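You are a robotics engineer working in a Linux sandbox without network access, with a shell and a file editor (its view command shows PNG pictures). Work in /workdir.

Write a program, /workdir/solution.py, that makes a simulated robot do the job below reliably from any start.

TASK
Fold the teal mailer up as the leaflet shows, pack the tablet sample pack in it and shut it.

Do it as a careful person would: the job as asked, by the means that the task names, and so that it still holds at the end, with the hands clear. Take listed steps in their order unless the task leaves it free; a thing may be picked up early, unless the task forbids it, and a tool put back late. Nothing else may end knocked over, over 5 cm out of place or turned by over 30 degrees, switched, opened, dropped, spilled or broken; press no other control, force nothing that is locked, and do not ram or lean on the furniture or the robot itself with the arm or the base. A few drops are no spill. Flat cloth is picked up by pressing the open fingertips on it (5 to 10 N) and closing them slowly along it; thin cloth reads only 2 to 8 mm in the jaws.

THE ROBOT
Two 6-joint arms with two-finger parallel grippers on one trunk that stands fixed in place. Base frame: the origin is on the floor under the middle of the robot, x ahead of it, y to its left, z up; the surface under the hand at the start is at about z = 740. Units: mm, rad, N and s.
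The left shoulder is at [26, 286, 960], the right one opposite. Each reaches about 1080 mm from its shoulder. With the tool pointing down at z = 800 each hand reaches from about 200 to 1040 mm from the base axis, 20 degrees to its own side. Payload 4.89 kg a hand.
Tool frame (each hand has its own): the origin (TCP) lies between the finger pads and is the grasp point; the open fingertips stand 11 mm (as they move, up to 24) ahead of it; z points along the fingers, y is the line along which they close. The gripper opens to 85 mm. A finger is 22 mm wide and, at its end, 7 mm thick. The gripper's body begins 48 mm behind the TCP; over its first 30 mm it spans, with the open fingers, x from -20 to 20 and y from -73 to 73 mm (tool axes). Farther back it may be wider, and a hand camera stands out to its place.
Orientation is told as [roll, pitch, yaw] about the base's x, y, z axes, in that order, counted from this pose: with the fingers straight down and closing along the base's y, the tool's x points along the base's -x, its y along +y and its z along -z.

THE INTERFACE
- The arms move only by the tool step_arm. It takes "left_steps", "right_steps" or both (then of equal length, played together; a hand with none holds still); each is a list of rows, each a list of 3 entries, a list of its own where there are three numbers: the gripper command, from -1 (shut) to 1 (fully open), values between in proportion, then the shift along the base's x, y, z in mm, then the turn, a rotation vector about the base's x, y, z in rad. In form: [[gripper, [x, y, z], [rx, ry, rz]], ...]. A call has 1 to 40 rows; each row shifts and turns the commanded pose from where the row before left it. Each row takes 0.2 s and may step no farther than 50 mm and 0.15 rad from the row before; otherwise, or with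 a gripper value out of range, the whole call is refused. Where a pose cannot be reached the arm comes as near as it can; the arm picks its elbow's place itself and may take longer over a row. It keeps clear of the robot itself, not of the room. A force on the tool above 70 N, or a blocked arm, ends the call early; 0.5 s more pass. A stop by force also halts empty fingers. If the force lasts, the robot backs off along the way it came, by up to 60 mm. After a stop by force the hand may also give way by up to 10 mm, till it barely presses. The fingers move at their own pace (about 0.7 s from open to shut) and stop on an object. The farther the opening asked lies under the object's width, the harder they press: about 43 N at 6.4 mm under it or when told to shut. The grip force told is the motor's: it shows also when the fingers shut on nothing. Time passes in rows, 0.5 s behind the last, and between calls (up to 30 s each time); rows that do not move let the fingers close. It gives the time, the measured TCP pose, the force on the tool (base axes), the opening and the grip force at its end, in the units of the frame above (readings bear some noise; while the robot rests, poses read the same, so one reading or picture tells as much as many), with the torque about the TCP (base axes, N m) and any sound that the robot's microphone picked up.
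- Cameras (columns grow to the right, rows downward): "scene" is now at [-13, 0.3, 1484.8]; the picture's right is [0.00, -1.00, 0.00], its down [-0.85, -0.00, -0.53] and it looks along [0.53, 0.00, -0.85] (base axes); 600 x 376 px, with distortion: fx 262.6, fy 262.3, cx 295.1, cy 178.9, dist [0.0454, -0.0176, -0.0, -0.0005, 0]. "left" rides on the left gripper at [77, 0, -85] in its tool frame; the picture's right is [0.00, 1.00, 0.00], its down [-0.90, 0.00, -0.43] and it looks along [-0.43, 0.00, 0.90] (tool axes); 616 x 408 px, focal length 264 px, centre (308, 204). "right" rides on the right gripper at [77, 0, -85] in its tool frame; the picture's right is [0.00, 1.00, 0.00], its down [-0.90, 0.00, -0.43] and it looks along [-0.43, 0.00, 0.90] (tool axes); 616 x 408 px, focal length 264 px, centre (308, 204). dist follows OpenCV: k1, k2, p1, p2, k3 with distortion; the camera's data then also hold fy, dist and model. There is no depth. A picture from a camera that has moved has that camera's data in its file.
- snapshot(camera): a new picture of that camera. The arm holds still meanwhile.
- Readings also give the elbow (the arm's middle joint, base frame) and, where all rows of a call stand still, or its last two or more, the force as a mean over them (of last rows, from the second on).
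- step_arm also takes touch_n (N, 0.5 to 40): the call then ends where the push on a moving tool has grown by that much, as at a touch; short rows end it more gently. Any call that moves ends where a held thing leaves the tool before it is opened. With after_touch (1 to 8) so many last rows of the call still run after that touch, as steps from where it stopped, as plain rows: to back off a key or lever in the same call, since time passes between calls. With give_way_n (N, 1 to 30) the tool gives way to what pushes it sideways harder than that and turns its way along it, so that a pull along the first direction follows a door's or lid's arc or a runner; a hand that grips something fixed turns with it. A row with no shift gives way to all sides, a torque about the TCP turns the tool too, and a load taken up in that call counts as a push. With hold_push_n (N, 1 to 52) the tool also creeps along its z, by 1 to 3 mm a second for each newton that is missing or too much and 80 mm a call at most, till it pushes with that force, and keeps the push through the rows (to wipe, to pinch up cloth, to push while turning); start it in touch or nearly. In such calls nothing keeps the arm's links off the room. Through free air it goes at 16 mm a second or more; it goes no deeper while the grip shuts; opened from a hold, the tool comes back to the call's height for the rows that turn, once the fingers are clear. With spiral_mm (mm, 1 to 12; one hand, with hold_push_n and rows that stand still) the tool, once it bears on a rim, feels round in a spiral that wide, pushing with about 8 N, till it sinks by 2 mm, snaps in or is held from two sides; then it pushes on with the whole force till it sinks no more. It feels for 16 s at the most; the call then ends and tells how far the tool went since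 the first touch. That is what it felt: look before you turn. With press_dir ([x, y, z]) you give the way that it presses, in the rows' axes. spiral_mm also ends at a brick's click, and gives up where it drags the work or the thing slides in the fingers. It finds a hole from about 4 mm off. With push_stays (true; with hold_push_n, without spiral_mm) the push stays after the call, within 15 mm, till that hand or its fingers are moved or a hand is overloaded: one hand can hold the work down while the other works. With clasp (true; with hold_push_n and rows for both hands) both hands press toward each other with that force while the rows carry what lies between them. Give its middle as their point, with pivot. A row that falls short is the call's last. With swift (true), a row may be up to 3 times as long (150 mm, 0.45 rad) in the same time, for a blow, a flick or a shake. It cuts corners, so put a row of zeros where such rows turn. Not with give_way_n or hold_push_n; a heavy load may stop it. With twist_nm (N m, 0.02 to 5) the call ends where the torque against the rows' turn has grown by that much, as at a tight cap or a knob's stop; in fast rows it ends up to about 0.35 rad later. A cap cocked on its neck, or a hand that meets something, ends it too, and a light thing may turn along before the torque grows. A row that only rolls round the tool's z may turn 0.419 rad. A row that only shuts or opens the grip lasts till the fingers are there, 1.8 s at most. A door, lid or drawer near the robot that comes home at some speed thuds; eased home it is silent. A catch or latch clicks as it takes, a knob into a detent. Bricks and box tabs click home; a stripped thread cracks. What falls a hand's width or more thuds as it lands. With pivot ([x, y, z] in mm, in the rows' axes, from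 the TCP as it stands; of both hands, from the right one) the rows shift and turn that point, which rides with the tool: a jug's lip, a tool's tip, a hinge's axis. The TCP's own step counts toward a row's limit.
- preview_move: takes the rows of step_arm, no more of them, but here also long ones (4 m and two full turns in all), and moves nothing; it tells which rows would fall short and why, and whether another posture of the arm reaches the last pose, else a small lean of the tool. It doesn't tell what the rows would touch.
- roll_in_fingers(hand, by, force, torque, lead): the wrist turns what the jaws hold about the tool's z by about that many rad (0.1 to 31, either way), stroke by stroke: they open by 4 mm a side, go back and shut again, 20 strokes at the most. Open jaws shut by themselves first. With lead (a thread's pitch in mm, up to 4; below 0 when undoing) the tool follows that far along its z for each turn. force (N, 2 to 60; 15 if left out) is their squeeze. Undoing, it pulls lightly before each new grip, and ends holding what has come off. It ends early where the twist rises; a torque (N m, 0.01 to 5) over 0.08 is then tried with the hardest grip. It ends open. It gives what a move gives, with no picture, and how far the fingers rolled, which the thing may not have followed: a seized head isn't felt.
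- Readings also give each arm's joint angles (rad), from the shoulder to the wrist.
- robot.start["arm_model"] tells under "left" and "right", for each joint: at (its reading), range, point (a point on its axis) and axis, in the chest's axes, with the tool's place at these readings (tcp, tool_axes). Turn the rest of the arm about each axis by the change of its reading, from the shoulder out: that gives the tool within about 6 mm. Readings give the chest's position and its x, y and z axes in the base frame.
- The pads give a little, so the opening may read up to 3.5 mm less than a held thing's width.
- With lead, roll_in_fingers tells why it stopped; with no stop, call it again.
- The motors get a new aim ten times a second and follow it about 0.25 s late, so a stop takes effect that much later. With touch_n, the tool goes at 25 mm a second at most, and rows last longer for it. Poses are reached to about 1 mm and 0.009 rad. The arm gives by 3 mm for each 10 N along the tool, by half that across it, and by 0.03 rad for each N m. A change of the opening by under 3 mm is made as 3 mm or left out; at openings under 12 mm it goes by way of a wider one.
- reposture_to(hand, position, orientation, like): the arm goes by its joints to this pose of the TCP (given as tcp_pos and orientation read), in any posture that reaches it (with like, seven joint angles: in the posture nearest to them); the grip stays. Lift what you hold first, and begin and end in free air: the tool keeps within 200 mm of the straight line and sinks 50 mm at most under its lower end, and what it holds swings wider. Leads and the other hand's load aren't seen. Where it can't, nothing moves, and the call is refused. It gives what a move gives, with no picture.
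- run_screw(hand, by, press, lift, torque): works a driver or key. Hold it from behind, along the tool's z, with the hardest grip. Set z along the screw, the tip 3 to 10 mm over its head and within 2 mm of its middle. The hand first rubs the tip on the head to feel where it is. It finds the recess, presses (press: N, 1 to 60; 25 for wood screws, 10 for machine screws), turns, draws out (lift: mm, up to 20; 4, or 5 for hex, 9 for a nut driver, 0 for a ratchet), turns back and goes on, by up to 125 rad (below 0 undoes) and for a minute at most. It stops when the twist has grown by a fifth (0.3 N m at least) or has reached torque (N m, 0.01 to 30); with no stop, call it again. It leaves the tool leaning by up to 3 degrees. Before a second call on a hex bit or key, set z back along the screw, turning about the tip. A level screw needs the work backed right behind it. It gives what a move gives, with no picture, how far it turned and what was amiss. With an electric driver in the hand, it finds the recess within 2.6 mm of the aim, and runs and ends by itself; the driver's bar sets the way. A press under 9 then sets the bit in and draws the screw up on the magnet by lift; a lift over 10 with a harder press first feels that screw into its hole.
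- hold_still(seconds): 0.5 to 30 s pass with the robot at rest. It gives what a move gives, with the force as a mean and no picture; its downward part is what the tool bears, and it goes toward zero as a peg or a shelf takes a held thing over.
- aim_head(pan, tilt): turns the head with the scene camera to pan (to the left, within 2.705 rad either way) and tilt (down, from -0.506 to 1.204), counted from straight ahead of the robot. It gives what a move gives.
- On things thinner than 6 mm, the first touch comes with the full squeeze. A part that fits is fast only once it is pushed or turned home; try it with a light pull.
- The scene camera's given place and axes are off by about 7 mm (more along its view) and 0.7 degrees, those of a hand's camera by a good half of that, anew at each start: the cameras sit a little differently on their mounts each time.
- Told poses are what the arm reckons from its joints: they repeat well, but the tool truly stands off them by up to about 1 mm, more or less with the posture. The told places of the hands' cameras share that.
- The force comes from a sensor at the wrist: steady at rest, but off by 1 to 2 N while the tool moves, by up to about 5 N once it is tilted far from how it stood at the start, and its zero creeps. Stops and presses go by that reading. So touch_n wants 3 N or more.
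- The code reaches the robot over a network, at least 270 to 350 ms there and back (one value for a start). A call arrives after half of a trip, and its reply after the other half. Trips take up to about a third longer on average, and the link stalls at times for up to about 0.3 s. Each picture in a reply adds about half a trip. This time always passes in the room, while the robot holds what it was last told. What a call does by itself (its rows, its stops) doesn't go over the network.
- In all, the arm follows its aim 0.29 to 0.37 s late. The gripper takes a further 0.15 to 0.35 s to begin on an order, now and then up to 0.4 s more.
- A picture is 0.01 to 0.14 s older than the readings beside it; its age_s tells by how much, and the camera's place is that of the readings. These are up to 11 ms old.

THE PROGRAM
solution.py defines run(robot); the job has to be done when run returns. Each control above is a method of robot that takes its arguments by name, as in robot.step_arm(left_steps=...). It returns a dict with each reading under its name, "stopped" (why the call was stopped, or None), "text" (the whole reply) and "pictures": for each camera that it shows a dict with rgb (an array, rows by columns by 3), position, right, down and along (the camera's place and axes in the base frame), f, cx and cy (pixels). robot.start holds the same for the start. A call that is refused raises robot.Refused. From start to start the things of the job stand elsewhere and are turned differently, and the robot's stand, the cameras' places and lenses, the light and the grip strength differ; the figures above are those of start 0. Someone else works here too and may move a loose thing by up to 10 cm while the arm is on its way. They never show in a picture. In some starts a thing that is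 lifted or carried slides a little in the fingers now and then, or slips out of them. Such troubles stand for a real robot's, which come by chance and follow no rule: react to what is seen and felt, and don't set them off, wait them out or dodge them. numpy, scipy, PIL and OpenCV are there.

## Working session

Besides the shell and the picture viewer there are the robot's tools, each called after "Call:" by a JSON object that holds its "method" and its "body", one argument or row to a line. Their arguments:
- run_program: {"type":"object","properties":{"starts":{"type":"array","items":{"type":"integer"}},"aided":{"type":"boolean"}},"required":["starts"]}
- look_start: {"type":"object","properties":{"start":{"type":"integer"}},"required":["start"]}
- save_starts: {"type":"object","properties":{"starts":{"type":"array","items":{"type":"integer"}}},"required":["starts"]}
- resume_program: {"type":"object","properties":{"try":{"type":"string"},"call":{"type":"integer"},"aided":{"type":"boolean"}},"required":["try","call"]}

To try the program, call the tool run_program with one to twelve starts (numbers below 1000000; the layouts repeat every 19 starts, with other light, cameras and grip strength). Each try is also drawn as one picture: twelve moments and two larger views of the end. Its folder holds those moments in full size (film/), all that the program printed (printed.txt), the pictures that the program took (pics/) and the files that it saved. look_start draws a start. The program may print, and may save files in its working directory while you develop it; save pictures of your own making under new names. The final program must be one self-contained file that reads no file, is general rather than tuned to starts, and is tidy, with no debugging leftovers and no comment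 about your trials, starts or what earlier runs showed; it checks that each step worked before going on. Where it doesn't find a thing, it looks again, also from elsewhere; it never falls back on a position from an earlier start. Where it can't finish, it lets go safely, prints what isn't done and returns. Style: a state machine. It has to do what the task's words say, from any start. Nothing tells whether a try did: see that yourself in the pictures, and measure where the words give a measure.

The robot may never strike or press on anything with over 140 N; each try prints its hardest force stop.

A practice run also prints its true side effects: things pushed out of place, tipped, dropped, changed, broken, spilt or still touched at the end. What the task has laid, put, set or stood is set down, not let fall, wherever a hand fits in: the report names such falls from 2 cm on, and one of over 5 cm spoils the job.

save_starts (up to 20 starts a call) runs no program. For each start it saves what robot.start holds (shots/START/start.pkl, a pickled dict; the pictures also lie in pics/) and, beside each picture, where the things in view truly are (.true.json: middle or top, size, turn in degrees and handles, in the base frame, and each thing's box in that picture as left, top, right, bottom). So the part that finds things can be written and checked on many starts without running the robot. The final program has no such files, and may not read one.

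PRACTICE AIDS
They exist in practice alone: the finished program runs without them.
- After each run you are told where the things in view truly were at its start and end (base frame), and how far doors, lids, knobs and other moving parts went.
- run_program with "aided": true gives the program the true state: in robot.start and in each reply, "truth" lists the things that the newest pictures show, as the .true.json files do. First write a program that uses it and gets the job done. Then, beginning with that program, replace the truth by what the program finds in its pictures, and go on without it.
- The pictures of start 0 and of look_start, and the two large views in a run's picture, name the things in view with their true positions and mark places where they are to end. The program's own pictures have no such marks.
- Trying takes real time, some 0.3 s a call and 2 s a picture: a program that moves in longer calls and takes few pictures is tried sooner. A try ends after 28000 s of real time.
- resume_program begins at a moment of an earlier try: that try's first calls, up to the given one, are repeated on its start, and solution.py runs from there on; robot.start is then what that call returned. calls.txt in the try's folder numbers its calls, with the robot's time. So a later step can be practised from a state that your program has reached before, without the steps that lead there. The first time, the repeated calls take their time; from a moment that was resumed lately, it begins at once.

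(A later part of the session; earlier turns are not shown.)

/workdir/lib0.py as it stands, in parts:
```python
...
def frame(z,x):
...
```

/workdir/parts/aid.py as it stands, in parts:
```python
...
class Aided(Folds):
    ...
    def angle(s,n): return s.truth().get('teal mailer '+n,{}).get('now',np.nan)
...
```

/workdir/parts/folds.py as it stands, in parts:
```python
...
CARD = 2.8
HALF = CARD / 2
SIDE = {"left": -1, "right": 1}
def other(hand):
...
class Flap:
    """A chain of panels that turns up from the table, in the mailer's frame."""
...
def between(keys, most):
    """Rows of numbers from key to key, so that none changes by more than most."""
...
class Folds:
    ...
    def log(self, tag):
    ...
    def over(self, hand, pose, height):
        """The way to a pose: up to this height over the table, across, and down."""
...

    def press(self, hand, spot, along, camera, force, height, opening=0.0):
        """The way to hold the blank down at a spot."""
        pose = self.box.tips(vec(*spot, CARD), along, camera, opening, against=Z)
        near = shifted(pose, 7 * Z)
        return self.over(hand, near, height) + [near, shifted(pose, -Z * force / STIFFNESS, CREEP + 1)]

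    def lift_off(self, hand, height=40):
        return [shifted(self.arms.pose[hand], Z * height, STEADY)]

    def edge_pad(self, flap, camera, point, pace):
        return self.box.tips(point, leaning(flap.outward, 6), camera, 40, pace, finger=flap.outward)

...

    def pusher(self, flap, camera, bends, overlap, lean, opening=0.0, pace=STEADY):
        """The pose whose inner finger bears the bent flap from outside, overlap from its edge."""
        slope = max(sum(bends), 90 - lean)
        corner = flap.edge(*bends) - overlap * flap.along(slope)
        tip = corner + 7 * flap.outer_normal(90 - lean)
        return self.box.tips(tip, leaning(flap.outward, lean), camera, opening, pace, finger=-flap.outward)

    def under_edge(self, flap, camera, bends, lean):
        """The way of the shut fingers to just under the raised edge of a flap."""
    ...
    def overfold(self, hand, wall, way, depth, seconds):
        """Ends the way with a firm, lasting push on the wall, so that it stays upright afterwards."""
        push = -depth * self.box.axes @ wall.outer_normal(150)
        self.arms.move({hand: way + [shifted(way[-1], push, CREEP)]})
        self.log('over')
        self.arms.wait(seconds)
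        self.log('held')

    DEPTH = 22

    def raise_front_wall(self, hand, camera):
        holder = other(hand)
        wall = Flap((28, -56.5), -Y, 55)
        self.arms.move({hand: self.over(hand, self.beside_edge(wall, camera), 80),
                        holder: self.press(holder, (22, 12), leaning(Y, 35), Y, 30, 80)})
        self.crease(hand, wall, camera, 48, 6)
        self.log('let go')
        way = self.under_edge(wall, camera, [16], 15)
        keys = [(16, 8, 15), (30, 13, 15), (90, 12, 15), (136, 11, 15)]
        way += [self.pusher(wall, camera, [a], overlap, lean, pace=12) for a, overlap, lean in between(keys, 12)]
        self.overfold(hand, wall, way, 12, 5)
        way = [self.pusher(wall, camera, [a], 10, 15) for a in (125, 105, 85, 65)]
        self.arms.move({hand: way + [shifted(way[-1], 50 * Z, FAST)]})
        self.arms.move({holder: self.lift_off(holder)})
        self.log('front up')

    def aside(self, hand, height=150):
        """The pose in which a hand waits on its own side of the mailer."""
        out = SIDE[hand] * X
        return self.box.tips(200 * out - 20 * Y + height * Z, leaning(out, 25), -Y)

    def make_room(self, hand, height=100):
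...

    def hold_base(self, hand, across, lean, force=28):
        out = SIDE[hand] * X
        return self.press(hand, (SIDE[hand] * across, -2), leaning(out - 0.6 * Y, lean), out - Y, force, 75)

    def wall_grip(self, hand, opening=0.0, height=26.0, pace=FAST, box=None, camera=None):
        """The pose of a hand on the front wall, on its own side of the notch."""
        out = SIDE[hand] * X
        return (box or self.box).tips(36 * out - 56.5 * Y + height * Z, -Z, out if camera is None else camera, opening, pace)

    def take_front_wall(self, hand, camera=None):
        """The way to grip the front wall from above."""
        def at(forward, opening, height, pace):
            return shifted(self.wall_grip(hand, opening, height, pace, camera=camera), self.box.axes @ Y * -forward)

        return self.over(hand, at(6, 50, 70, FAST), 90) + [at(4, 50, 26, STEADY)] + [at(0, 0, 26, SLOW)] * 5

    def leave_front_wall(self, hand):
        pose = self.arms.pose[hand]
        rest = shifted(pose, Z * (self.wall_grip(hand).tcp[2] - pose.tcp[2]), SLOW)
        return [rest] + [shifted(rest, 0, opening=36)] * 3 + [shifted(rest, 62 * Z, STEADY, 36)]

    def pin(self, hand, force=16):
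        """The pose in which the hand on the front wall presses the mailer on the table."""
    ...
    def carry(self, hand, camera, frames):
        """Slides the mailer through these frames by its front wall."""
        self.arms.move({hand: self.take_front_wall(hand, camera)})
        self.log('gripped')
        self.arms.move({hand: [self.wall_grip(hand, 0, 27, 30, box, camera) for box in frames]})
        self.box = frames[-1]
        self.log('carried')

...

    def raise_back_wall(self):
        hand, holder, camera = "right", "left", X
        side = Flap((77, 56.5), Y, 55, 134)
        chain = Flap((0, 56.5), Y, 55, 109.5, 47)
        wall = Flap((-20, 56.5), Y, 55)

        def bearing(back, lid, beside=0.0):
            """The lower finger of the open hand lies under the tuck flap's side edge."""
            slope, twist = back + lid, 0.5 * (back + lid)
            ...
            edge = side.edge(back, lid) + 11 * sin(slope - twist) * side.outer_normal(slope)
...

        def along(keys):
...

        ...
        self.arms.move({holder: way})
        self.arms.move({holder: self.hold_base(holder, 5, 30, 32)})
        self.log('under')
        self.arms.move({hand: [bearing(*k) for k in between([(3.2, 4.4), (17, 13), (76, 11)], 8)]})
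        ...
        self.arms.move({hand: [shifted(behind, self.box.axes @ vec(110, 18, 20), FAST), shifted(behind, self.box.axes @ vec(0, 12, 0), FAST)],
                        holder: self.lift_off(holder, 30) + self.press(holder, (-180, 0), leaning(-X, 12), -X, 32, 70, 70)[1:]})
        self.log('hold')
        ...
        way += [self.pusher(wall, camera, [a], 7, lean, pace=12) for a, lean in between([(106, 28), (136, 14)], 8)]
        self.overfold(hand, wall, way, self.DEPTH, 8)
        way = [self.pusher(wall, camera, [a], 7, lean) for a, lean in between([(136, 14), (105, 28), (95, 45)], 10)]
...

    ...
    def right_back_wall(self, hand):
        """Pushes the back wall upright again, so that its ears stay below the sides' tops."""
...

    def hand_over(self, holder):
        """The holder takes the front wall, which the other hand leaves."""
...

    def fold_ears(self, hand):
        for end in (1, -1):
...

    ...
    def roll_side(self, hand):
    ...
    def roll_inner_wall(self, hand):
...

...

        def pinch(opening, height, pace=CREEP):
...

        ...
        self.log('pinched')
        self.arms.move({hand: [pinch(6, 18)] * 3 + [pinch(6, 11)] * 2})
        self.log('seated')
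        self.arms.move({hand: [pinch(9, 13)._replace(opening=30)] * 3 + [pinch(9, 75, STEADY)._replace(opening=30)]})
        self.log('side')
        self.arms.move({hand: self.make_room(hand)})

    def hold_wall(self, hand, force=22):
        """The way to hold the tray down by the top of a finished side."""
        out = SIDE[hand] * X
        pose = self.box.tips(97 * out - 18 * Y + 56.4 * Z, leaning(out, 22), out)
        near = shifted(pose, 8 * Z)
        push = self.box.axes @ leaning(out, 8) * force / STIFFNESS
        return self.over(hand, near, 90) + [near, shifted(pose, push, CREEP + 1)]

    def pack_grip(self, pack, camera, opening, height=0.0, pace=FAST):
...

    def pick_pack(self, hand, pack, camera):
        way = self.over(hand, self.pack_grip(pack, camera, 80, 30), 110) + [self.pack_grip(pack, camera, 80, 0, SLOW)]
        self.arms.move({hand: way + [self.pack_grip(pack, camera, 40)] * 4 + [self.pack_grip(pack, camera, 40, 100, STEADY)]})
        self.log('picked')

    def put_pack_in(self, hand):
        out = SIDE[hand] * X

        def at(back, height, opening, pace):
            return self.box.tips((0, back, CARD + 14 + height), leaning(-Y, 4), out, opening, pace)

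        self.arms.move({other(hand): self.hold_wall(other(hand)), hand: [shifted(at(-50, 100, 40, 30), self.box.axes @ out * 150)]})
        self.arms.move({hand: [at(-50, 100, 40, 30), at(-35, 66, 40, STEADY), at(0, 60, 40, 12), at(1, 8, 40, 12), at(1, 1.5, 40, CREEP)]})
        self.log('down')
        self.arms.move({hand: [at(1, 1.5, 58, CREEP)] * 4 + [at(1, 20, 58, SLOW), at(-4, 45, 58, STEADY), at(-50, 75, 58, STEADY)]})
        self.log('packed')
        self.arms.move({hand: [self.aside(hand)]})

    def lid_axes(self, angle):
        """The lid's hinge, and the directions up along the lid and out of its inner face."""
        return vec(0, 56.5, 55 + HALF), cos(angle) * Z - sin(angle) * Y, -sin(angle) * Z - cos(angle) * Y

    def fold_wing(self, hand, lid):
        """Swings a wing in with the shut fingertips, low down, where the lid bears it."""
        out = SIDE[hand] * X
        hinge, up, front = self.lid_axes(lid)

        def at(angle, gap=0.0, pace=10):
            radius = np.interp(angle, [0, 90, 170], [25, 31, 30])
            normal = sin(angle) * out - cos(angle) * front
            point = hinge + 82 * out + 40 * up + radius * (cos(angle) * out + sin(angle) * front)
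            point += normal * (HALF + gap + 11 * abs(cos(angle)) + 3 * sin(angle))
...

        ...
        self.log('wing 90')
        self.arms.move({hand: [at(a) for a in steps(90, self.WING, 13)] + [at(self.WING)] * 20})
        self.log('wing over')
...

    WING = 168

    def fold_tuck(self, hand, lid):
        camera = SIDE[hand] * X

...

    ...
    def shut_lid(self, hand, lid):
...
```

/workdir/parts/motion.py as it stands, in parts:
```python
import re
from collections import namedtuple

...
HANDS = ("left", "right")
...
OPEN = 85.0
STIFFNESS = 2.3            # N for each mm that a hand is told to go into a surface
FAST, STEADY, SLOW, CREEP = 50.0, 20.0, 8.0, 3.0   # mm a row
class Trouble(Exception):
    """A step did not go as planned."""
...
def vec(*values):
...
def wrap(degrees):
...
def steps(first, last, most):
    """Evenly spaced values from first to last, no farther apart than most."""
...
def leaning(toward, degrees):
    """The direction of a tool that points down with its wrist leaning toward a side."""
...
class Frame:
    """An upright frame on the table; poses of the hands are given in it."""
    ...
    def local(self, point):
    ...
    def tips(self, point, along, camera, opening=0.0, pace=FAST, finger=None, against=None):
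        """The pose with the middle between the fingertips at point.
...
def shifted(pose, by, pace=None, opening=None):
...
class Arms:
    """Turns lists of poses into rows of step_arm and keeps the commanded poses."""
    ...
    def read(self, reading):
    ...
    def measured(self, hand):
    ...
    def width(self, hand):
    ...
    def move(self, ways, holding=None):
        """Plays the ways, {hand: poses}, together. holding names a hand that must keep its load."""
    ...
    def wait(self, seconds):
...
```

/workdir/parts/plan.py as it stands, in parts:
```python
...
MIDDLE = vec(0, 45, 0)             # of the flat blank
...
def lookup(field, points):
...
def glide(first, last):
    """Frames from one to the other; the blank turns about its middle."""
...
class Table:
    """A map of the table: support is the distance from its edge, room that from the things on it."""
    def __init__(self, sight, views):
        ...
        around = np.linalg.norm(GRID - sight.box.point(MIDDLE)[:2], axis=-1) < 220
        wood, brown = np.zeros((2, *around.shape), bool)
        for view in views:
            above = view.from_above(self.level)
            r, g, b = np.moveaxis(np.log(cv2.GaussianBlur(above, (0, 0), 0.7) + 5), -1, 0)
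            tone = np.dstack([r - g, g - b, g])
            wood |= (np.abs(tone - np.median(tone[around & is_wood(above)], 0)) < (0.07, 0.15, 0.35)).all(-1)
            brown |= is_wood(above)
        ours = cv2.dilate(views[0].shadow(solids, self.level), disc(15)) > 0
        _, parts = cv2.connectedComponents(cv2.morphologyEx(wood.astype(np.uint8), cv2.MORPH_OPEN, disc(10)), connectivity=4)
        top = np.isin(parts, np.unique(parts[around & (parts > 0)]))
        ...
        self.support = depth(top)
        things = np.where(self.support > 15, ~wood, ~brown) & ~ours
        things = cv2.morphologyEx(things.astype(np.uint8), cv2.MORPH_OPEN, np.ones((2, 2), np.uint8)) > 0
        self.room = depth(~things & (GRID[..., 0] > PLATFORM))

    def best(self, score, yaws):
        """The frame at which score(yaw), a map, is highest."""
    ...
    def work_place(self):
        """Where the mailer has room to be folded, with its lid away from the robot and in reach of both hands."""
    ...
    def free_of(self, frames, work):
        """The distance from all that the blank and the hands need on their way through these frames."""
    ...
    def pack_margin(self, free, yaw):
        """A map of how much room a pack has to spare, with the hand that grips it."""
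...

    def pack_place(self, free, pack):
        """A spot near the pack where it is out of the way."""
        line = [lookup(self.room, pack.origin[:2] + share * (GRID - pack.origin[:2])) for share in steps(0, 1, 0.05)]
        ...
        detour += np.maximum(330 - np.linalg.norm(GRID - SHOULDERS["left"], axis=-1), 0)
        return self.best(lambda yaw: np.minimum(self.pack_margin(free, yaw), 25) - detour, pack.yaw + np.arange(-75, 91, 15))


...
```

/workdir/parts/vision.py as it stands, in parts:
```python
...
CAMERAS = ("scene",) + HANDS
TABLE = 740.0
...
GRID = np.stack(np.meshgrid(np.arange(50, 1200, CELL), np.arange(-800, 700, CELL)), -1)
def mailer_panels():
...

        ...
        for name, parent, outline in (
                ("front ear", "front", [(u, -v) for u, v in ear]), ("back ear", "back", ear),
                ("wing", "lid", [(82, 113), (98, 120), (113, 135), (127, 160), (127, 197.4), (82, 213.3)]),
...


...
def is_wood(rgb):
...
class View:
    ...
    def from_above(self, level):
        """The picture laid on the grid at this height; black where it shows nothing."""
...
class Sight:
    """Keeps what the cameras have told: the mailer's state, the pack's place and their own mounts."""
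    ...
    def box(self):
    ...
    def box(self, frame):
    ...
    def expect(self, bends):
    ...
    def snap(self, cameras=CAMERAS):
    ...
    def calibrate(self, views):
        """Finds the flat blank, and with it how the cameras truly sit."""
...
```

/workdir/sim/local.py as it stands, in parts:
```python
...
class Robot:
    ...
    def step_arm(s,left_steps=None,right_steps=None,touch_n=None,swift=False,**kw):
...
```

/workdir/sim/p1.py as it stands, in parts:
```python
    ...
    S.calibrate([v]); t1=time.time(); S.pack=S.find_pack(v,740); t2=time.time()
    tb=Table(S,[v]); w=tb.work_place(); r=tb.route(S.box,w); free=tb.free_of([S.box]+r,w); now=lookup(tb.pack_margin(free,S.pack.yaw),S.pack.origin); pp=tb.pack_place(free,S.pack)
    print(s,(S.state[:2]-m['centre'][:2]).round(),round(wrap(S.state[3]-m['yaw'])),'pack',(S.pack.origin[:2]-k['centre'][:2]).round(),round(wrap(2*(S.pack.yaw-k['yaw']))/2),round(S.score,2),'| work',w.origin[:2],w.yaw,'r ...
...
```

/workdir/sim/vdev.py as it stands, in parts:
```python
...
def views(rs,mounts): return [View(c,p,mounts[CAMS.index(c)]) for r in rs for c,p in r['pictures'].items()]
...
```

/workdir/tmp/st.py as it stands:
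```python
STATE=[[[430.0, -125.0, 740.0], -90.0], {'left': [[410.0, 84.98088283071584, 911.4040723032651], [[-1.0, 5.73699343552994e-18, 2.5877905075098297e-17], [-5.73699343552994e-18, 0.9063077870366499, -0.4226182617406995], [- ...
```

View /workdir/tmp/a.png

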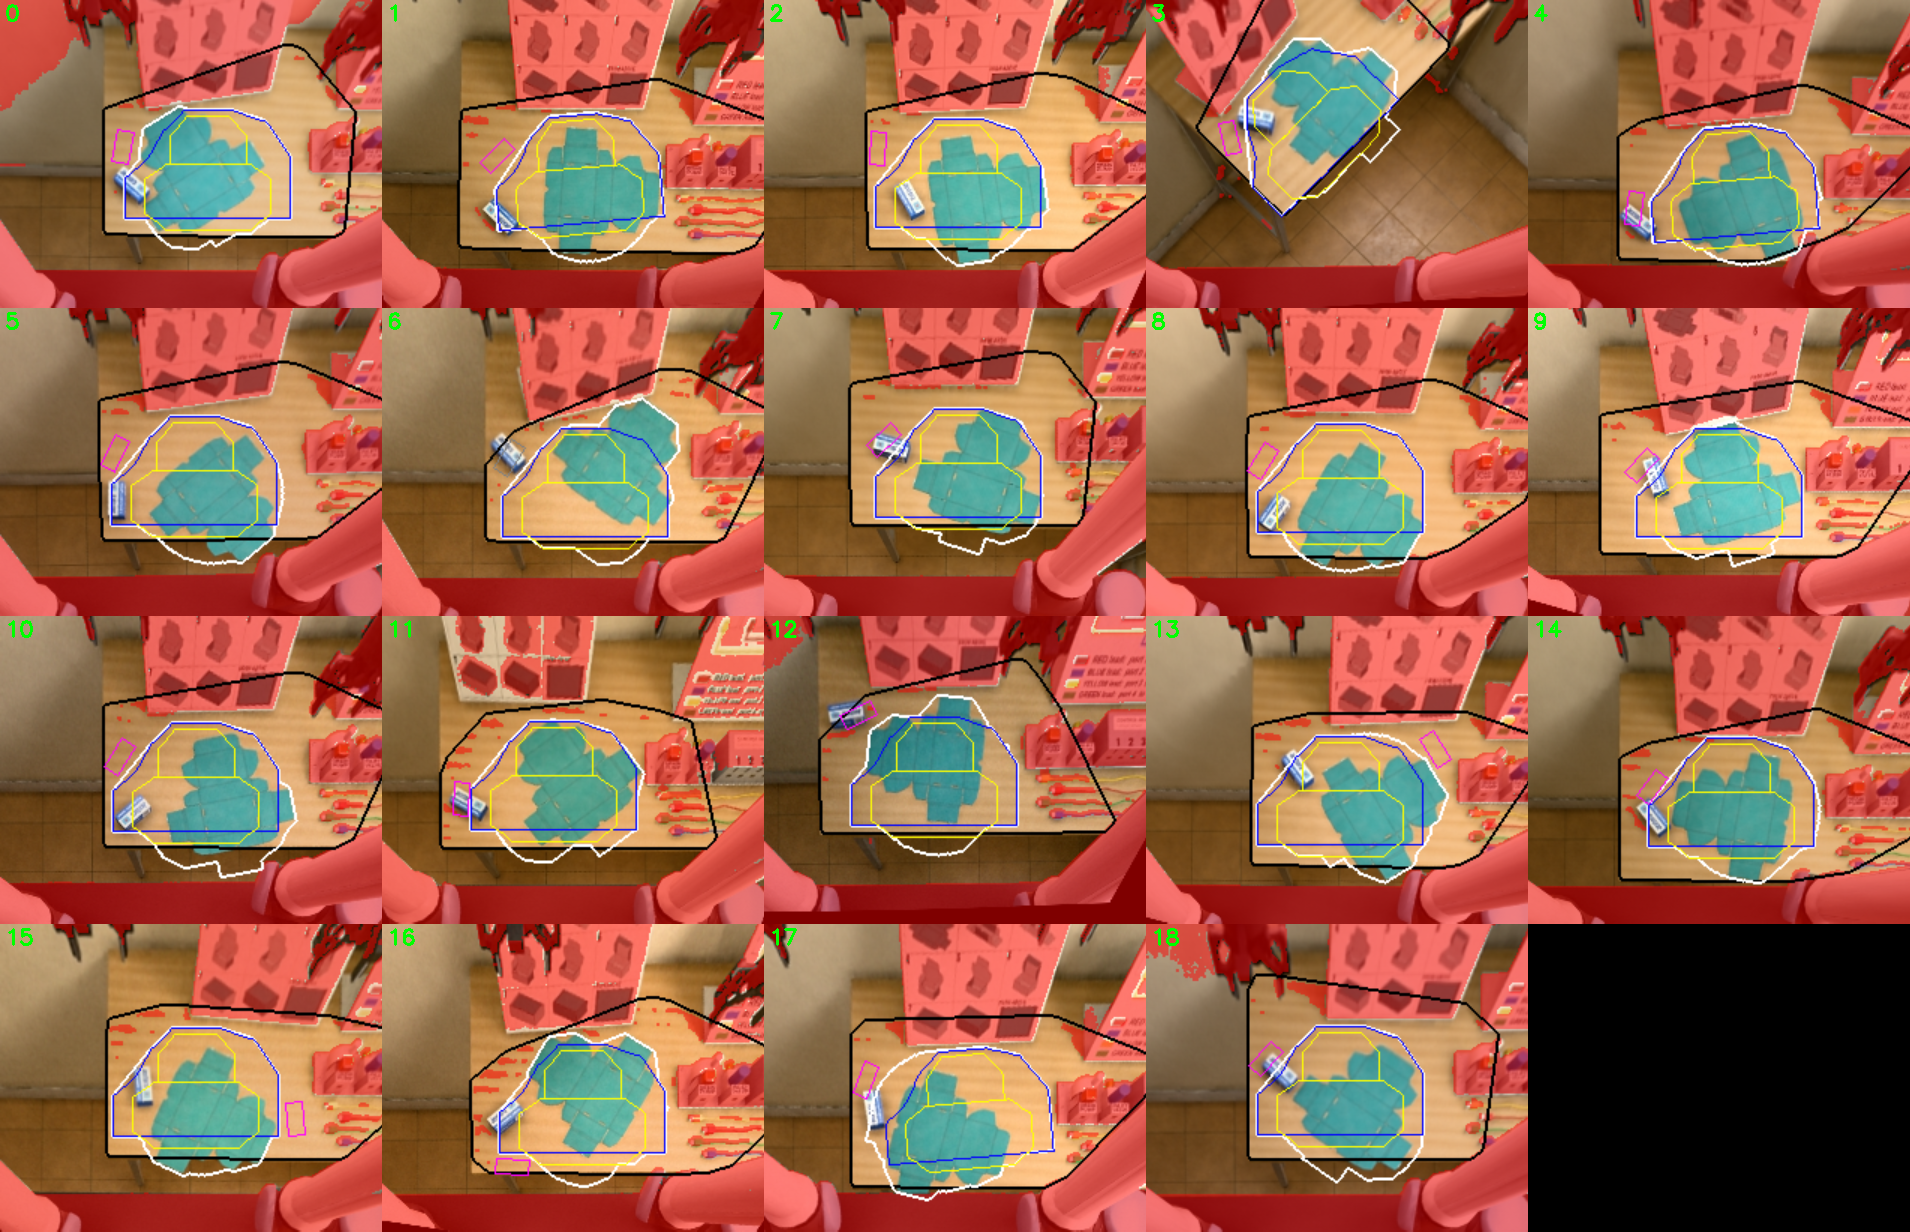

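```bash
cd /workdir && python - <<'E'
s=open('parts/plan.py').read()
a=s.index("        wood, brown = np.zeros"); b=s.index("        ours = cv2")
s=s[:a]+'''        wood, brown = np.zeros((2, *around.shape), bool)
        for view in views:
            above = view.from_above(self.level)
            r, g, b = np.moveaxis(np.log(cv2.GaussianBlur(above, (0, 0), 0.7) + 5), -1, 0)
            tone = np.dstack([r - g, g - b, g])
            tone -= np.median(tone[around & is_wood(above)], 0)
            wood |= ((tone > (-0.06, -0.12, -0.5)) & (tone < (0.09, 0.25, 0.3))).all(-1)
            brown |= (tone[..., :2].sum(-1) > -0.2) & (np.abs(tone[..., 0] - 0.4 * tone[..., 1]) < 0.14) & (tone[..., 2] > -1.3)
'''+s[b:]
s=s.replace('''        things = np.where(self.support > 15, ~wood, ~brown) & ~ours
        things = cv2.morphologyEx(things.astype(np.uint8), cv2.MORPH_OPEN, np.ones((2, 2), np.uint8)) > 0
''','''        things = ~brown & ~ours & (self.support > -80)
        things = cv2.morphologyEx(things.astype(np.uint8), cv2.MORPH_OPEN, np.ones((3, 3), np.uint8)) > 0
''')
s=s.replace('''    def pack_place(self, free, pack):
        """A spot near the pack where it is out of the way."""''','''    def pack_place(self, free, pack, work):
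        """A spot near the pack, left of the work place, where it is out of the way."""''')
s=s.replace('''        return self.best(lambda yaw: np.minimum(self.pack_margin''','''        detour += np.maximum((GRID - work.origin[:2]) @ work.axes[:2, 0] + 180, 0)
        return self.best(lambda yaw: np.minimum(self.pack_margin''')
open('parts/plan.py','w').write(s)

s=open('parts/folds.py').read()
def rep(a,b,c=1):
    global s
    assert a in s,a
    s=s.replace(a,b)
def cut(first,nxt,new):
    global s
    a=s.index(first); b=s.index(nxt,a+1); s=s[:a]+new+s[b:]
cut("    def press(self","    def lift_off",'''    def pressing(self, spot, along, camera, opening=0.0):
        """The pose that just touches the flat blank at a spot."""
        return self.box.tips(vec(*spot, CARD), along, camera, opening, against=Z)

    def press(self, hand, pose, force, height):
        """The way to hold the blank down."""
        near = shifted(pose, 7 * Z)
        return self.over(hand, near, height) + [near, shifted(pose, -Z * force / STIFFNESS, CREEP + 1)]

''')
cut("    def edge_pad(self","    def pusher",'''    def edge_pad(self, flap, camera, angle, beyond, pace, lift=0.0):
        """The pose with one finger's pad beyond the edge of a flap that is bent by angle."""
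        point = flap.hinge + (lift - HALF) * Z + (flap.lengths[0] + beyond) * flap.along(angle)
        return self.box.tips(point, leaning(flap.outward, 6), camera, 40, pace, finger=flap.outward)

    def crease(self, hand, flap, camera, angle, push):
        """Bends a flat flap up by the friction of a pad on its edge, so that it stays off the table."""
        def pad(*place):
            return self.edge_pad(flap, camera, *place)

        self.arms.move({hand: [pad(0, 7, CREEP)] + [pad(0, 7, CREEP, -3)] * 2})
        self.log('table')
        level = np.clip(self.arms.measured(hand).tcp[2] - pad(0, 7, CREEP).tcp[2], -3, 3) - 0.3
        self.arms.move({hand: [pad(0, 7, CREEP, level)] + [pad(0, -3, CREEP, level)] * 2})
        self.log('edge')
        edge = np.clip(self.box.axes @ flap.outward @ (self.arms.measured(hand).tcp - pad(0, 0, CREEP).tcp), -3, 5)
        self.log('%.1f %.1f' % (level, edge))
        way = [pad(0, edge - 0.7 * push, CREEP, level)] * 2
        for a in steps(0, angle, 330 / flap.lengths[0])[1:]:
            way.append(pad(a, edge - push * min(1, 0.7 + a / angle), SLOW, level))
        self.arms.move({hand: way})
        self.log('creased')
        bent = np.linalg.norm(self.arms.force(hand)) > 6
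        self.arms.move({hand: [shifted(pad(angle, 0, SLOW), self.box.axes @ flap.outward * 16), pad(angle / 2, 30, STEADY)]})
        return bent

''')
cut("    DEPTH = 22","    def aside",'''    def front_wall_start(self, hand, camera):
        """The front wall as the hand meets it, the pose beside its edge and that of the hand which holds the blank."""
        wall = Flap((28 * camera[0], -56.5), -Y, 55)
        return wall, self.edge_pad(wall, camera, 0, 7, FAST, 8), self.pressing((22 * camera[0], 12), leaning(Y, 35), Y)

    def raise_front_wall(self, hand, camera, bend):
        wall, beside, holding = self.front_wall_start(hand, camera)
        self.arms.move({other(hand): self.press(other(hand), holding, 30, 60)})
        if bend < 12:
            for push in (6, 7, 8):
                self.arms.move({hand: [shifted(beside, self.box.axes @ wall.outward * 4 + 12 * Z), beside]})
                if self.crease(hand, wall, camera, 48, push):
                    break
            else:
                raise Trouble("the front wall's edge slips off the pad")
            bend = 16
        self.log('let go')
        way = self.under_edge(wall, camera, [bend], 15)
        keys = [(bend, 8, 15), (bend + 14, 13, 15), (max(90, bend + 14), 12, 15), (136, 11, 15)]
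        way += [self.pusher(wall, camera, [a], overlap, lean, pace=12) for a, overlap, lean in between(keys, 12)]
        self.overfold(hand, wall, way, 12, 5)
        way = [self.pusher(wall, camera, [a], 10, 15) for a in (125, 105, 85, 65)]
        self.arms.move({hand: way + [shifted(way[-1], 50 * Z, FAST)]})
        self.arms.move({other(hand): self.lift_off(other(hand))})
        self.log('front up')

''')
cut("    def hold_base","    def wall_grip","")
cut("    def take_front_wall","    def leave_front_wall",'''    def above_front_wall(self, hand, camera=None):
        return self.over(hand, shifted(self.wall_grip(hand, 50, 85, camera=camera), self.box.axes @ Y * -6), 85)

    def take_front_wall(self, hand, camera=None):
        def at(forward, opening, height, pace):
            return shifted(self.wall_grip(hand, opening, height, pace, camera=camera), self.box.axes @ Y * -forward)

        self.arms.move({hand: [at(6, 50, 70, STEADY), at(4, 50, 26, STEADY)] + [at(0, 0, 26, SLOW)] * 5})
        self.log('gripped')
        if not 1 < self.arms.width(hand) < 7:
            raise Trouble("the front wall is not between the fingers")

''')
rep('''        self.arms.move({hand: self.take_front_wall(hand, camera)})
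        self.log('gripped')
''','')
rep('''        self.arms.move({holder: self.hold_base(holder, 5, 30, 32)})
''','''        self.arms.move({holder: self.press(holder, self.pressing((-5, -2), leaning(-X - 0.6 * Y, 30), -X - Y), 32, 75)})
''')
rep("self.press(holder, (-180, 0), leaning(-X, 12), -X, 32, 70, 70)[1:]","self.press(holder, self.pressing((-180, 0), leaning(-X, 12), -X, 70), 32, 70)[1:]")
rep("self.DEPTH, 8","22, 8")
cut("    def hand_over","    def fold_ears","")
rep('''        self.arms.move({hand: [pinch(6, 18)] * 3 + [pinch(6, 11)] * 2})
        self.log('seated')
        self.arms.move({hand: [pinch(9, 13)._replace(opening=30)] * 3 + [pinch(9, 75, STEADY)._replace(opening=30)]})
        self.log('side')
        self.arms.move({hand: self.make_room(hand)})
''','''        self.arms.move({hand: [pinch(6, 18)] * 3 + [pinch(6, 11)] * 2})
        self.log('seated')
        self.arms.move({hand: [pinch(9, 13)._replace(opening=30)] * 3 + [pinch(9, 70, STEADY)._replace(opening=30)]})
        self.log('side')

    def seat_side(self, hand, along, force):
        """Presses on the top of a rolled side, along mm from its middle, to drive the tabs home."""
        pose = self.box.tips(87 * SIDE[hand] * X + along * Y + 57.8 * Z, leaning(SIDE[hand] * X, 0), -Y)
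        above = shifted(pose, 12 * Z)
        self.arms.move({hand: [above] * 3 + [shifted(pose, -Z * force / STIFFNESS, CREEP)] * 8})
        self.log('pressed')
        self.arms.move({hand: [above._replace(pace=SLOW)]})
''')
rep("leaning(SIDE[hand] * X, 0)","-Z")
cut("    def pick_pack","    def lid_axes",'''    def pick_pack(self, hand, pack, camera):
        way = [self.pack_grip(pack, camera, 80, 25, STEADY), self.pack_grip(pack, camera, 80, 0, SLOW)]
        self.arms.move({hand: way + [self.pack_grip(pack, camera, 40)] * 4 + [self.pack_grip(pack, camera, 40, 10, SLOW)]})
        self.log('picked')
        self.check_pack_held(hand)

    def check_pack_held(self, hand):
        if not 47 < self.arms.width(hand) < 56:
            raise Trouble("the pack is not between the fingers")

    def set_pack_down(self, hand, place, camera):
        way = [self.pack_grip(place, camera, 40, 10, 30), self.pack_grip(place, camera, 40, 0, CREEP)]
        self.arms.move({hand: way}, holding=hand)
        self.check_pack_held(hand)
        self.arms.move({hand: [self.pack_grip(place, camera, 75)] * 3 + [self.pack_grip(place, camera, 75, 60, STEADY)]})

    def put_pack_in(self, hand):
        """Carries the pack low to the side of the tray, lifts it just over the wall and sets it on the floor."""
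        def at(beside, back, height, opening, pace):
            point = (SIDE[hand] * beside, back, CARD + 14 + height)
            return self.box.tips(point, leaning(-Y, 4), SIDE[hand] * X, opening, pace)

        way = [at(215, -10, 8, 40, 30), at(170, -30, 8, 40, STEADY), at(168, -30, 66, 40, 30), at(0, -30, 66, 40, 45),
               at(0, 0, 60, 40, STEADY), at(0, 1, 8, 40, 15), at(0, 1, 1.5, 40, CREEP)]
        self.arms.move({hand: way}, holding=hand)
        self.log('down')
        way = [at(0, 1, 1.5, 58, CREEP)] * 4 + [at(0, 1, 20, 58, SLOW), at(0, -4, 45, 58, STEADY), at(0, -50, 75, 58, STEADY)]
        self.arms.move({hand: way + [self.aside(hand)]})
        self.log('packed')

''')
rep("self.WING","168"); rep("    WING = 168\n\n","")
open('parts/folds.py','w').write(s)
E
cat > parts/job.py <<'E'
from plan import *

TRIES = 4
SIDE_CREASES = ("outer", "top", "inner")


class Job(Folds):
    """The state machine. Each state does one step, checks it and names the state that follows."""

    def __init__(self, robot):
        super().__init__(Arms(robot))
        self.robot, self.sight = robot, Sight(robot)
        self.table = self.work = self.holder = None
        self.clicks = dict.fromkeys(HANDS, 0)

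    def run(self):
        state, tries = ("survey",), Counter()
        while state != ("done",):
            tries[state] += 1
            if tries[state] > TRIES:
                return print("Not done: the step '%s' and all that follows it." % " ".join(state))
            try:
                self.log('=' + " ".join(state))
                state = getattr(self, state[0])(*state[1:])
            except (Trouble, self.robot.Refused) as trouble:
                print("Step '%s': %s." % (" ".join(state), trouble))
                self.log('TROUBLE %s' % trouble)
                self.let_go()
        print("The mailer is folded, packed and shut.")

    def look(self, cameras=CAMERAS, doubts=()):
        self.sight.box = self.box
        self.sight.look(cameras, doubts)
        self.box = self.sight.box

    def approach(self, ways):
        """Brings hands near along ways(), and follows the mailer if it has been moved meanwhile."""
        for _ in range(TRIES):
            before, moves = self.box, ways()
            self.arms.move(moves)
            self.look(("scene", *moves))
            if self.box.near(before, 8, 4):
                return
        raise Trouble("the mailer does not lie still")

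    def overhead(self, hand, camera=None):
        """A pose from which a hand's camera sees the whole blank."""
        out = -SIDE[hand] * Y
        above = Frame(self.box.point(MIDDLE), 0)
        return above.tips(170 * out - 30 * X + 300 * Z, leaning(out, 18), -X if camera is None else camera)

    def withdraw(self, hands=HANDS):
        """Takes hands off the mailer, to where they wait and watch."""
        if self.holder in hands:
            self.arms.move({self.holder: self.leave_front_wall(self.holder)})
            self.holder = None
        at_work = self.work and self.box.near(self.work, 60, 20)
        self.arms.move({hand: self.make_room(hand) if at_work else self.over(hand, self.overhead(hand), 150) for hand in hands})

    def let_go(self):
        """After a trouble: sets down and opens what is held, and lifts the hands straight off."""
        try:
            for hand in HANDS:
                pose = self.arms.pose[hand]
                if pose.opening < self.arms.width(hand) - 6:
                    self.lower_load(hand)
                opening = min(OPEN, self.arms.width(hand) + 14) if self.arms.width(hand) > 1 else 0
                self.arms.move({hand: [shifted(self.arms.pose[hand], 0, opening=opening)] * 3})
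            self.holder = None
            self.arms.move({hand: [shifted(pose, -20 * pose.axes[:, 2], SLOW), shifted(pose, 70 * Z - 40 * pose.axes[:, 2], STEADY)]
                            for hand, pose in self.arms.pose.items() if pose.tcp[2] < TABLE + 200} or {"left": []})
            if self.box:
                self.withdraw()
                self.look()
        except (Trouble, self.robot.Refused) as trouble:
            print("While letting go: %s." % trouble)

    def lower_load(self, hand):
        rows = [[2 * self.arms.pose[hand].opening / OPEN - 1, [0, 0, -4], [0, 0, 0]]] * 25
        self.arms.read(self.robot.step_arm(**{hand + "_steps": rows}, touch_n=6))
        self.arms.pose[hand] = self.arms.measured(hand)._replace(opening=self.arms.pose[hand].opening)

    def hold_front(self, hand):
        """The hand takes the front wall, brings the mailer back to its place if need be, and pins it down."""
        if self.holder != hand:
            self.withdraw([other(hand)])
            self.approach(lambda: {hand: self.above_front_wall(hand)})
            self.take_front_wall(hand)
            self.holder = hand
        if not self.box.near(self.work, 20, 6):
            self.carry(hand, None, glide(self.box, self.work))
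            self.withdraw([other(hand)])
        self.arms.move({hand: [self.pin(hand)]})
        self.sight.expect({"front": 90})
        self.look()

    def hold_side(self, hand):
        """The hand holds the finished tray down by the top of its side."""
        if not self.box.near(self.work, 20, 6):
            self.hold_front(hand)
        self.withdraw()
        self.approach(lambda: {hand: self.hold_wall(hand, 0)[:-2]})
        self.arms.move({hand: self.hold_wall(hand)[-2:]})

    def handy(self, frames, middle):
        """The side of these frames, X or -X, for a hand's camera that keeps the wrist nearest to a yaw."""
        yaws = np.degrees(np.unwrap(np.radians([frame.yaw for frame in frames])))
        return X if abs(wrap(yaws.mean() - middle)) > 90 else -X

    def find_pack(self, level=0.0):
        """Looks for the pack in the last pictures, first from the hands."""
        near = self.sight.pack and self.sight.pack.origin
        for around in (near, None):
            for view in self.sight.views[::-1]:
                pack = self.sight.find_pack(view, self.box.origin[2] + level, around)
                if pack:
                    self.sight.pack = pack
                    return pack
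        raise Trouble("the pack is not in sight")

    def take_pack(self):
        """The left hand picks the pack up after a last look from close by; gives the side of its camera."""
        for _ in range(TRIES):
            pack = self.sight.pack
            camera = self.handy([pack], -60)
            self.arms.move({"left": self.over("left", self.pack_grip(pack, camera, 80, 70), 110)})
            self.sight.snap(("scene", "left"))
            seen = self.find_pack()
            seen = Frame(seen.origin, pack.yaw + wrap(2 * (seen.yaw - pack.yaw)) / 2)
            if seen.near(pack, 12, 10):
                self.pick_pack("left", seen, camera)
                self.sight.pack = seen
                return camera
        raise Trouble("the pack does not lie still")

    def lid_slope(self):
        return self.sight.bend("back") + self.sight.bend("lid") - 90

    def survey(self):
        """Finds the blank, the pack and the room on the table, and learns how the cameras sit."""
        self.arms.move({hand: [shifted(pose, Z * max(0.0, TABLE + 330 - pose.tcp[2]))] for hand, pose in self.arms.pose.items()})
        for pan in (None, 0.0, 0.5, -0.5):
            if pan is not None:
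                self.arms.read(self.robot.aim_head(pan=pan, tilt=0.95))
            with suppress(Trouble):
                self.sight.calibrate(self.sight.snap(["scene"]))
                break
        else:
            raise Trouble("the blank is not in sight")
        self.box, views = self.sight.box, list(self.sight.views)
        for cameras in ((Y, -Y), (-X, -X)):
            self.arms.move({hand: [self.overhead(hand, camera)] for hand, camera in zip(HANDS, cameras)})
            views += self.sight.snap()
        self.sight.calibrate(views)
        self.box = self.sight.box
        self.find_pack()
        self.table = Table(self.sight, [view for view in views if view.camera == "scene"])
        self.work = self.table.work_place()
        self.log('work %s %s' % (self.work.origin, self.work.yaw))
        return ("park_pack",)

    def park_pack(self):
        """Sets the pack aside if it lies where the blank or the hands have to go."""
        free = self.table.free_of([self.box] + self.table.route(self.box, self.work), self.work)
        pack = self.find_pack()
        place = self.table.pack_place(free, pack, self.work)
        now, then = (lookup(self.table.pack_margin(free, p.yaw), p.origin) for p in (pack, place))
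        self.log('margin %.0f %.0f %s' % (now, then, place.origin))
        if now >= min(5, then - 15):
            return ("front_wall",) if self.sight.bend("front") < 68 else ("turn_blank",)
        camera = self.take_pack()
        pack = self.sight.pack
        self.set_pack_down("left", Frame(place.origin, pack.yaw + wrap(2 * (place.yaw - pack.yaw)) / 2), camera)
        self.sight.pack = place
        self.withdraw()
        self.look()
        return ("park_pack",)

    def front_wall(self):
        hand = "right" if self.box.axes[1, 1] > 0 else "left"
        camera = self.handy([self.box], -2 * Arms.FREE_YAW[other(hand)])
        bend = self.sight.bend("front")

        def hover():
            poses = self.front_wall_start(hand, camera)[1:]
            return {h: self.over(h, shifted(pose, 65 * Z), 65) for h, pose in zip((hand, other(hand)), poses)}

        self.approach(hover)
        self.raise_front_wall(hand, camera, bend)
        self.withdraw()
        self.look(doubts=[(["front"], steps(0, 100, 5))])
        return ("park_pack",) if self.sight.bend("front") >= 68 else ("front_wall",)

    def turn_blank(self):
        """Slides the blank by its front wall to the work place."""
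        route = self.table.route(self.box, self.work)
        camera = self.handy([self.box] + route, -60)
        self.arms.move({"right": self.over("right", shifted(self.overhead("right"), -120 * Y), 150)})
        self.approach(lambda: {"left": self.above_front_wall("left", camera)})
        self.take_front_wall("left", camera)
        self.carry("left", camera, self.table.route(self.box, self.work))
        self.holder = "left"
        self.withdraw(HANDS if camera[0] > 0 else ["right"])
        self.look()
        return ("back_wall",) if self.box.near(self.work, 20, 6) else ("turn_blank",)

    def back_wall(self):
        self.hold_front("left")
        self.holder = None
        self.raise_back_wall()
        self.sight.expect({"back": 90, "left back ear": -20, "right back ear": -20})
        self.look(doubts=[(["back"], steps(0, 104, 4)), (["lid"], steps(-12, 24, 4))]
                  + [([hand + " back ear"], steps(-40, 10, 5)) for hand in HANDS])
        return ("ears", "right") if self.sight.bend("back") >= 82 else ("back_wall",)

    def ears(self, hand):
        names = [hand + " back ear", hand + " front ear"]
        self.hold_front(other(hand))
        self.fold_ears(hand)
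        self.sight.expect(dict.fromkeys(names, 87))
        self.look(doubts=[(["back"], steps(70, 98, 4))] + [([name], steps(-30, 110, 5)) for name in names])
        if min(map(self.sight.bend, names)) < 65:
            return ("ears", hand)
        return ("ears", "left") if hand == "right" else ("straighten",)

    def straighten(self):
        self.hold_front("right")
        self.right_back_wall("left")
        self.withdraw(["left"])
        self.look(doubts=[(["back"], steps(74, 98, 3))])
        return ("side", "left") if self.sight.bend("back") >= 85 else ("straighten",)

    def side(self, hand):
        names = [hand + " " + name for name in SIDE_CREASES]
        self.hold_front(other(hand))
        heard = self.arms.clicks
        self.roll_side(hand)
        for along, force in ((0, 35), (12, 48), (-12, 48)):
            self.seat_side(hand, along, force)
            if self.arms.clicks >= heard + 2:
                break
        self.withdraw([hand])
        self.sight.expect({hand + " back ear": 90, hand + " front ear": 90})
        self.look(doubts=[(names, [(0, 0, 0), (25, 5, 5), (50, 25, 10), (50, 45, 45), (55, 60, 65), (90, 86, 94)])])
        if self.arms.clicks < heard + 2 or self.sight.bend(names[0]) < 84:
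            return ("side", hand)
        return ("side", "right") if hand == "left" else ("pack",)

    def pack(self):
        self.hold_side("right")
        self.find_pack()
        self.take_pack()
        self.put_pack_in("left")
        self.withdraw()
        self.look()
        self.sight.pack = self.box
        inside = self.box.local(self.find_pack(CARD).origin)
        self.log('inside %s' % inside.round())
        return ("wing", "left") if np.all(np.abs(inside[:2]) < 25) else ("pack",)

    def wing(self, hand):
        self.hold_front(other(hand))
        self.fold_wing(hand, self.lid_slope())
        self.look(doubts=[([hand + " wing"], steps(0, 130, 5)), (["lid"], steps(-12, 12, 4))])
        if self.sight.bend(hand + " wing") < 80:
            return ("wing", hand)
        return ("wing", "right") if hand == "left" else ("tuck",)

    def tuck(self):
        self.hold_side("right")
        self.fold_tuck("left", self.lid_slope())
        self.look(doubts=[(["tuck"], steps(0, 70, 5)), (["lid"], steps(-16, 12, 4))])
        return ("shut",) if self.sight.bend("tuck") > 25 else ("tuck",)

    def shut(self):
        self.shut_lid("left", self.lid_slope())
        self.withdraw()
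        self.arms.wait(3)
        self.sight.expect({"tuck": 88})
        self.look(doubts=[(["lid"], steps(0, 92, 4))])
        return ("done",) if self.lid_slope() > 85 else ("shut",)


def run(robot):
    Job(robot).run()
E
sed -i 's/^from collections import namedtuple/from collections import Counter, namedtuple\nfrom contextlib import suppress/' parts/motion.py
sed -i 's/tb.pack_place(free,S.pack)/tb.pack_place(free,S.pack,w)/' sim/p1.py; cd sim && python p1.py "range(19)" | cut -d'|' -f2
```

```text
 work [ 415. -125.] -90.0 room 30.0 supp 65.0 route 9 30.0 pack -100.0 -> 25.0 t 2.3 0.2 0.9
 work [ 395. -100.] -90.0 room 30.0 supp 95.0 route 22 30.0 pack -50.0 -> 25.0 t 2.1 0.2 1.0
 work [ 385. -100.] -90.0 room 30.0 supp 85.0 route 21 35.0 pack -119.0 -> 25.0 t 2.0 0.2 0.9
 work [610.  45.] -90.0 room -7.0 supp 14.0 route 17 25.0 pack -165.0 -> -21.0 t 1.9 0.1 1.0
 work [ 365. -140.] -85.0 room 20.0 supp 86.0 route 26 20.0 pack -20.0 -> 25.0 t 2.1 0.2 0.9
 work [ 420. -100.] -90.0 room 30.0 supp 55.0 route 33 39.0 pack -50.0 -> 25.0 t 1.9 0.2 1.0
 work [ 390. -110.] -90.0 room 30.0 supp 35.0 route 16 26.0 pack -14.0 -> 25.0 t 1.8 0.1 0.8
 work [ 450. -100.] -90.0 room 35.0 supp 40.0 route 10 5.0 pack -56.0 -> 25.0 t 1.8 0.1 0.7
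 work [ 410. -100.] -90.0 room 30.0 supp 105.0 route 28 30.0 pack -99.0 -> 25.0 t 2.1 0.2 1.0
 work [ 385. -100.] -90.0 room 10.0 supp 75.0 route 8 28.0 pack -77.0 -> 25.0 t 1.4 0.2 0.6
 work [ 435. -100.] -90.0 room 30.0 supp 70.0 route 9 46.0 pack -104.0 -> 25.0 t 1.5 0.2 0.7
 work [450. -30.] -90.0 room 30.0 supp 90.0 route 12 30.0 pack -60.0 -> 25.0 t 1.5 0.2 0.6
 work [450. -25.] -90.0 room 30.0 supp 40.0 route 23 50.0 pack 28.0 -> 29.0 t 1.4 0.3 0.8
 work [ 395. -100.] -90.0 room 30.0 supp 90.0 route 19 30.0 pack -112.0 -> 25.0 t 1.4 0.1 0.6
 work [ 370. -145.] -90.0 room 15.0 supp 115.0 route 18 20.0 pack -70.0 -> 25.0 t 1.3 0.2 0.9
 work [ 445. -100.] -90.0 room 30.0 supp 90.0 route 27 35.0 pack -121.0 -> 25.0 t 1.4 0.1 0.7
 work [ 405. -100.] -90.0 room 30.0 supp 100.0 route 16 30.0 pack -103.0 -> 25.0 t 1.4 0.1 0.6
 work [ 365. -140.] -85.0 room 20.0 supp 100.0 route 28 10.0 pack -57.0 -> 25.0 t 1.6 0.2 0.9
 work [ 440. -100.] -90.0 room 30.0 supp 85.0 route 11 45.0 pack -78.0 -> 25.0 t 1.5 0.2 0.8
```

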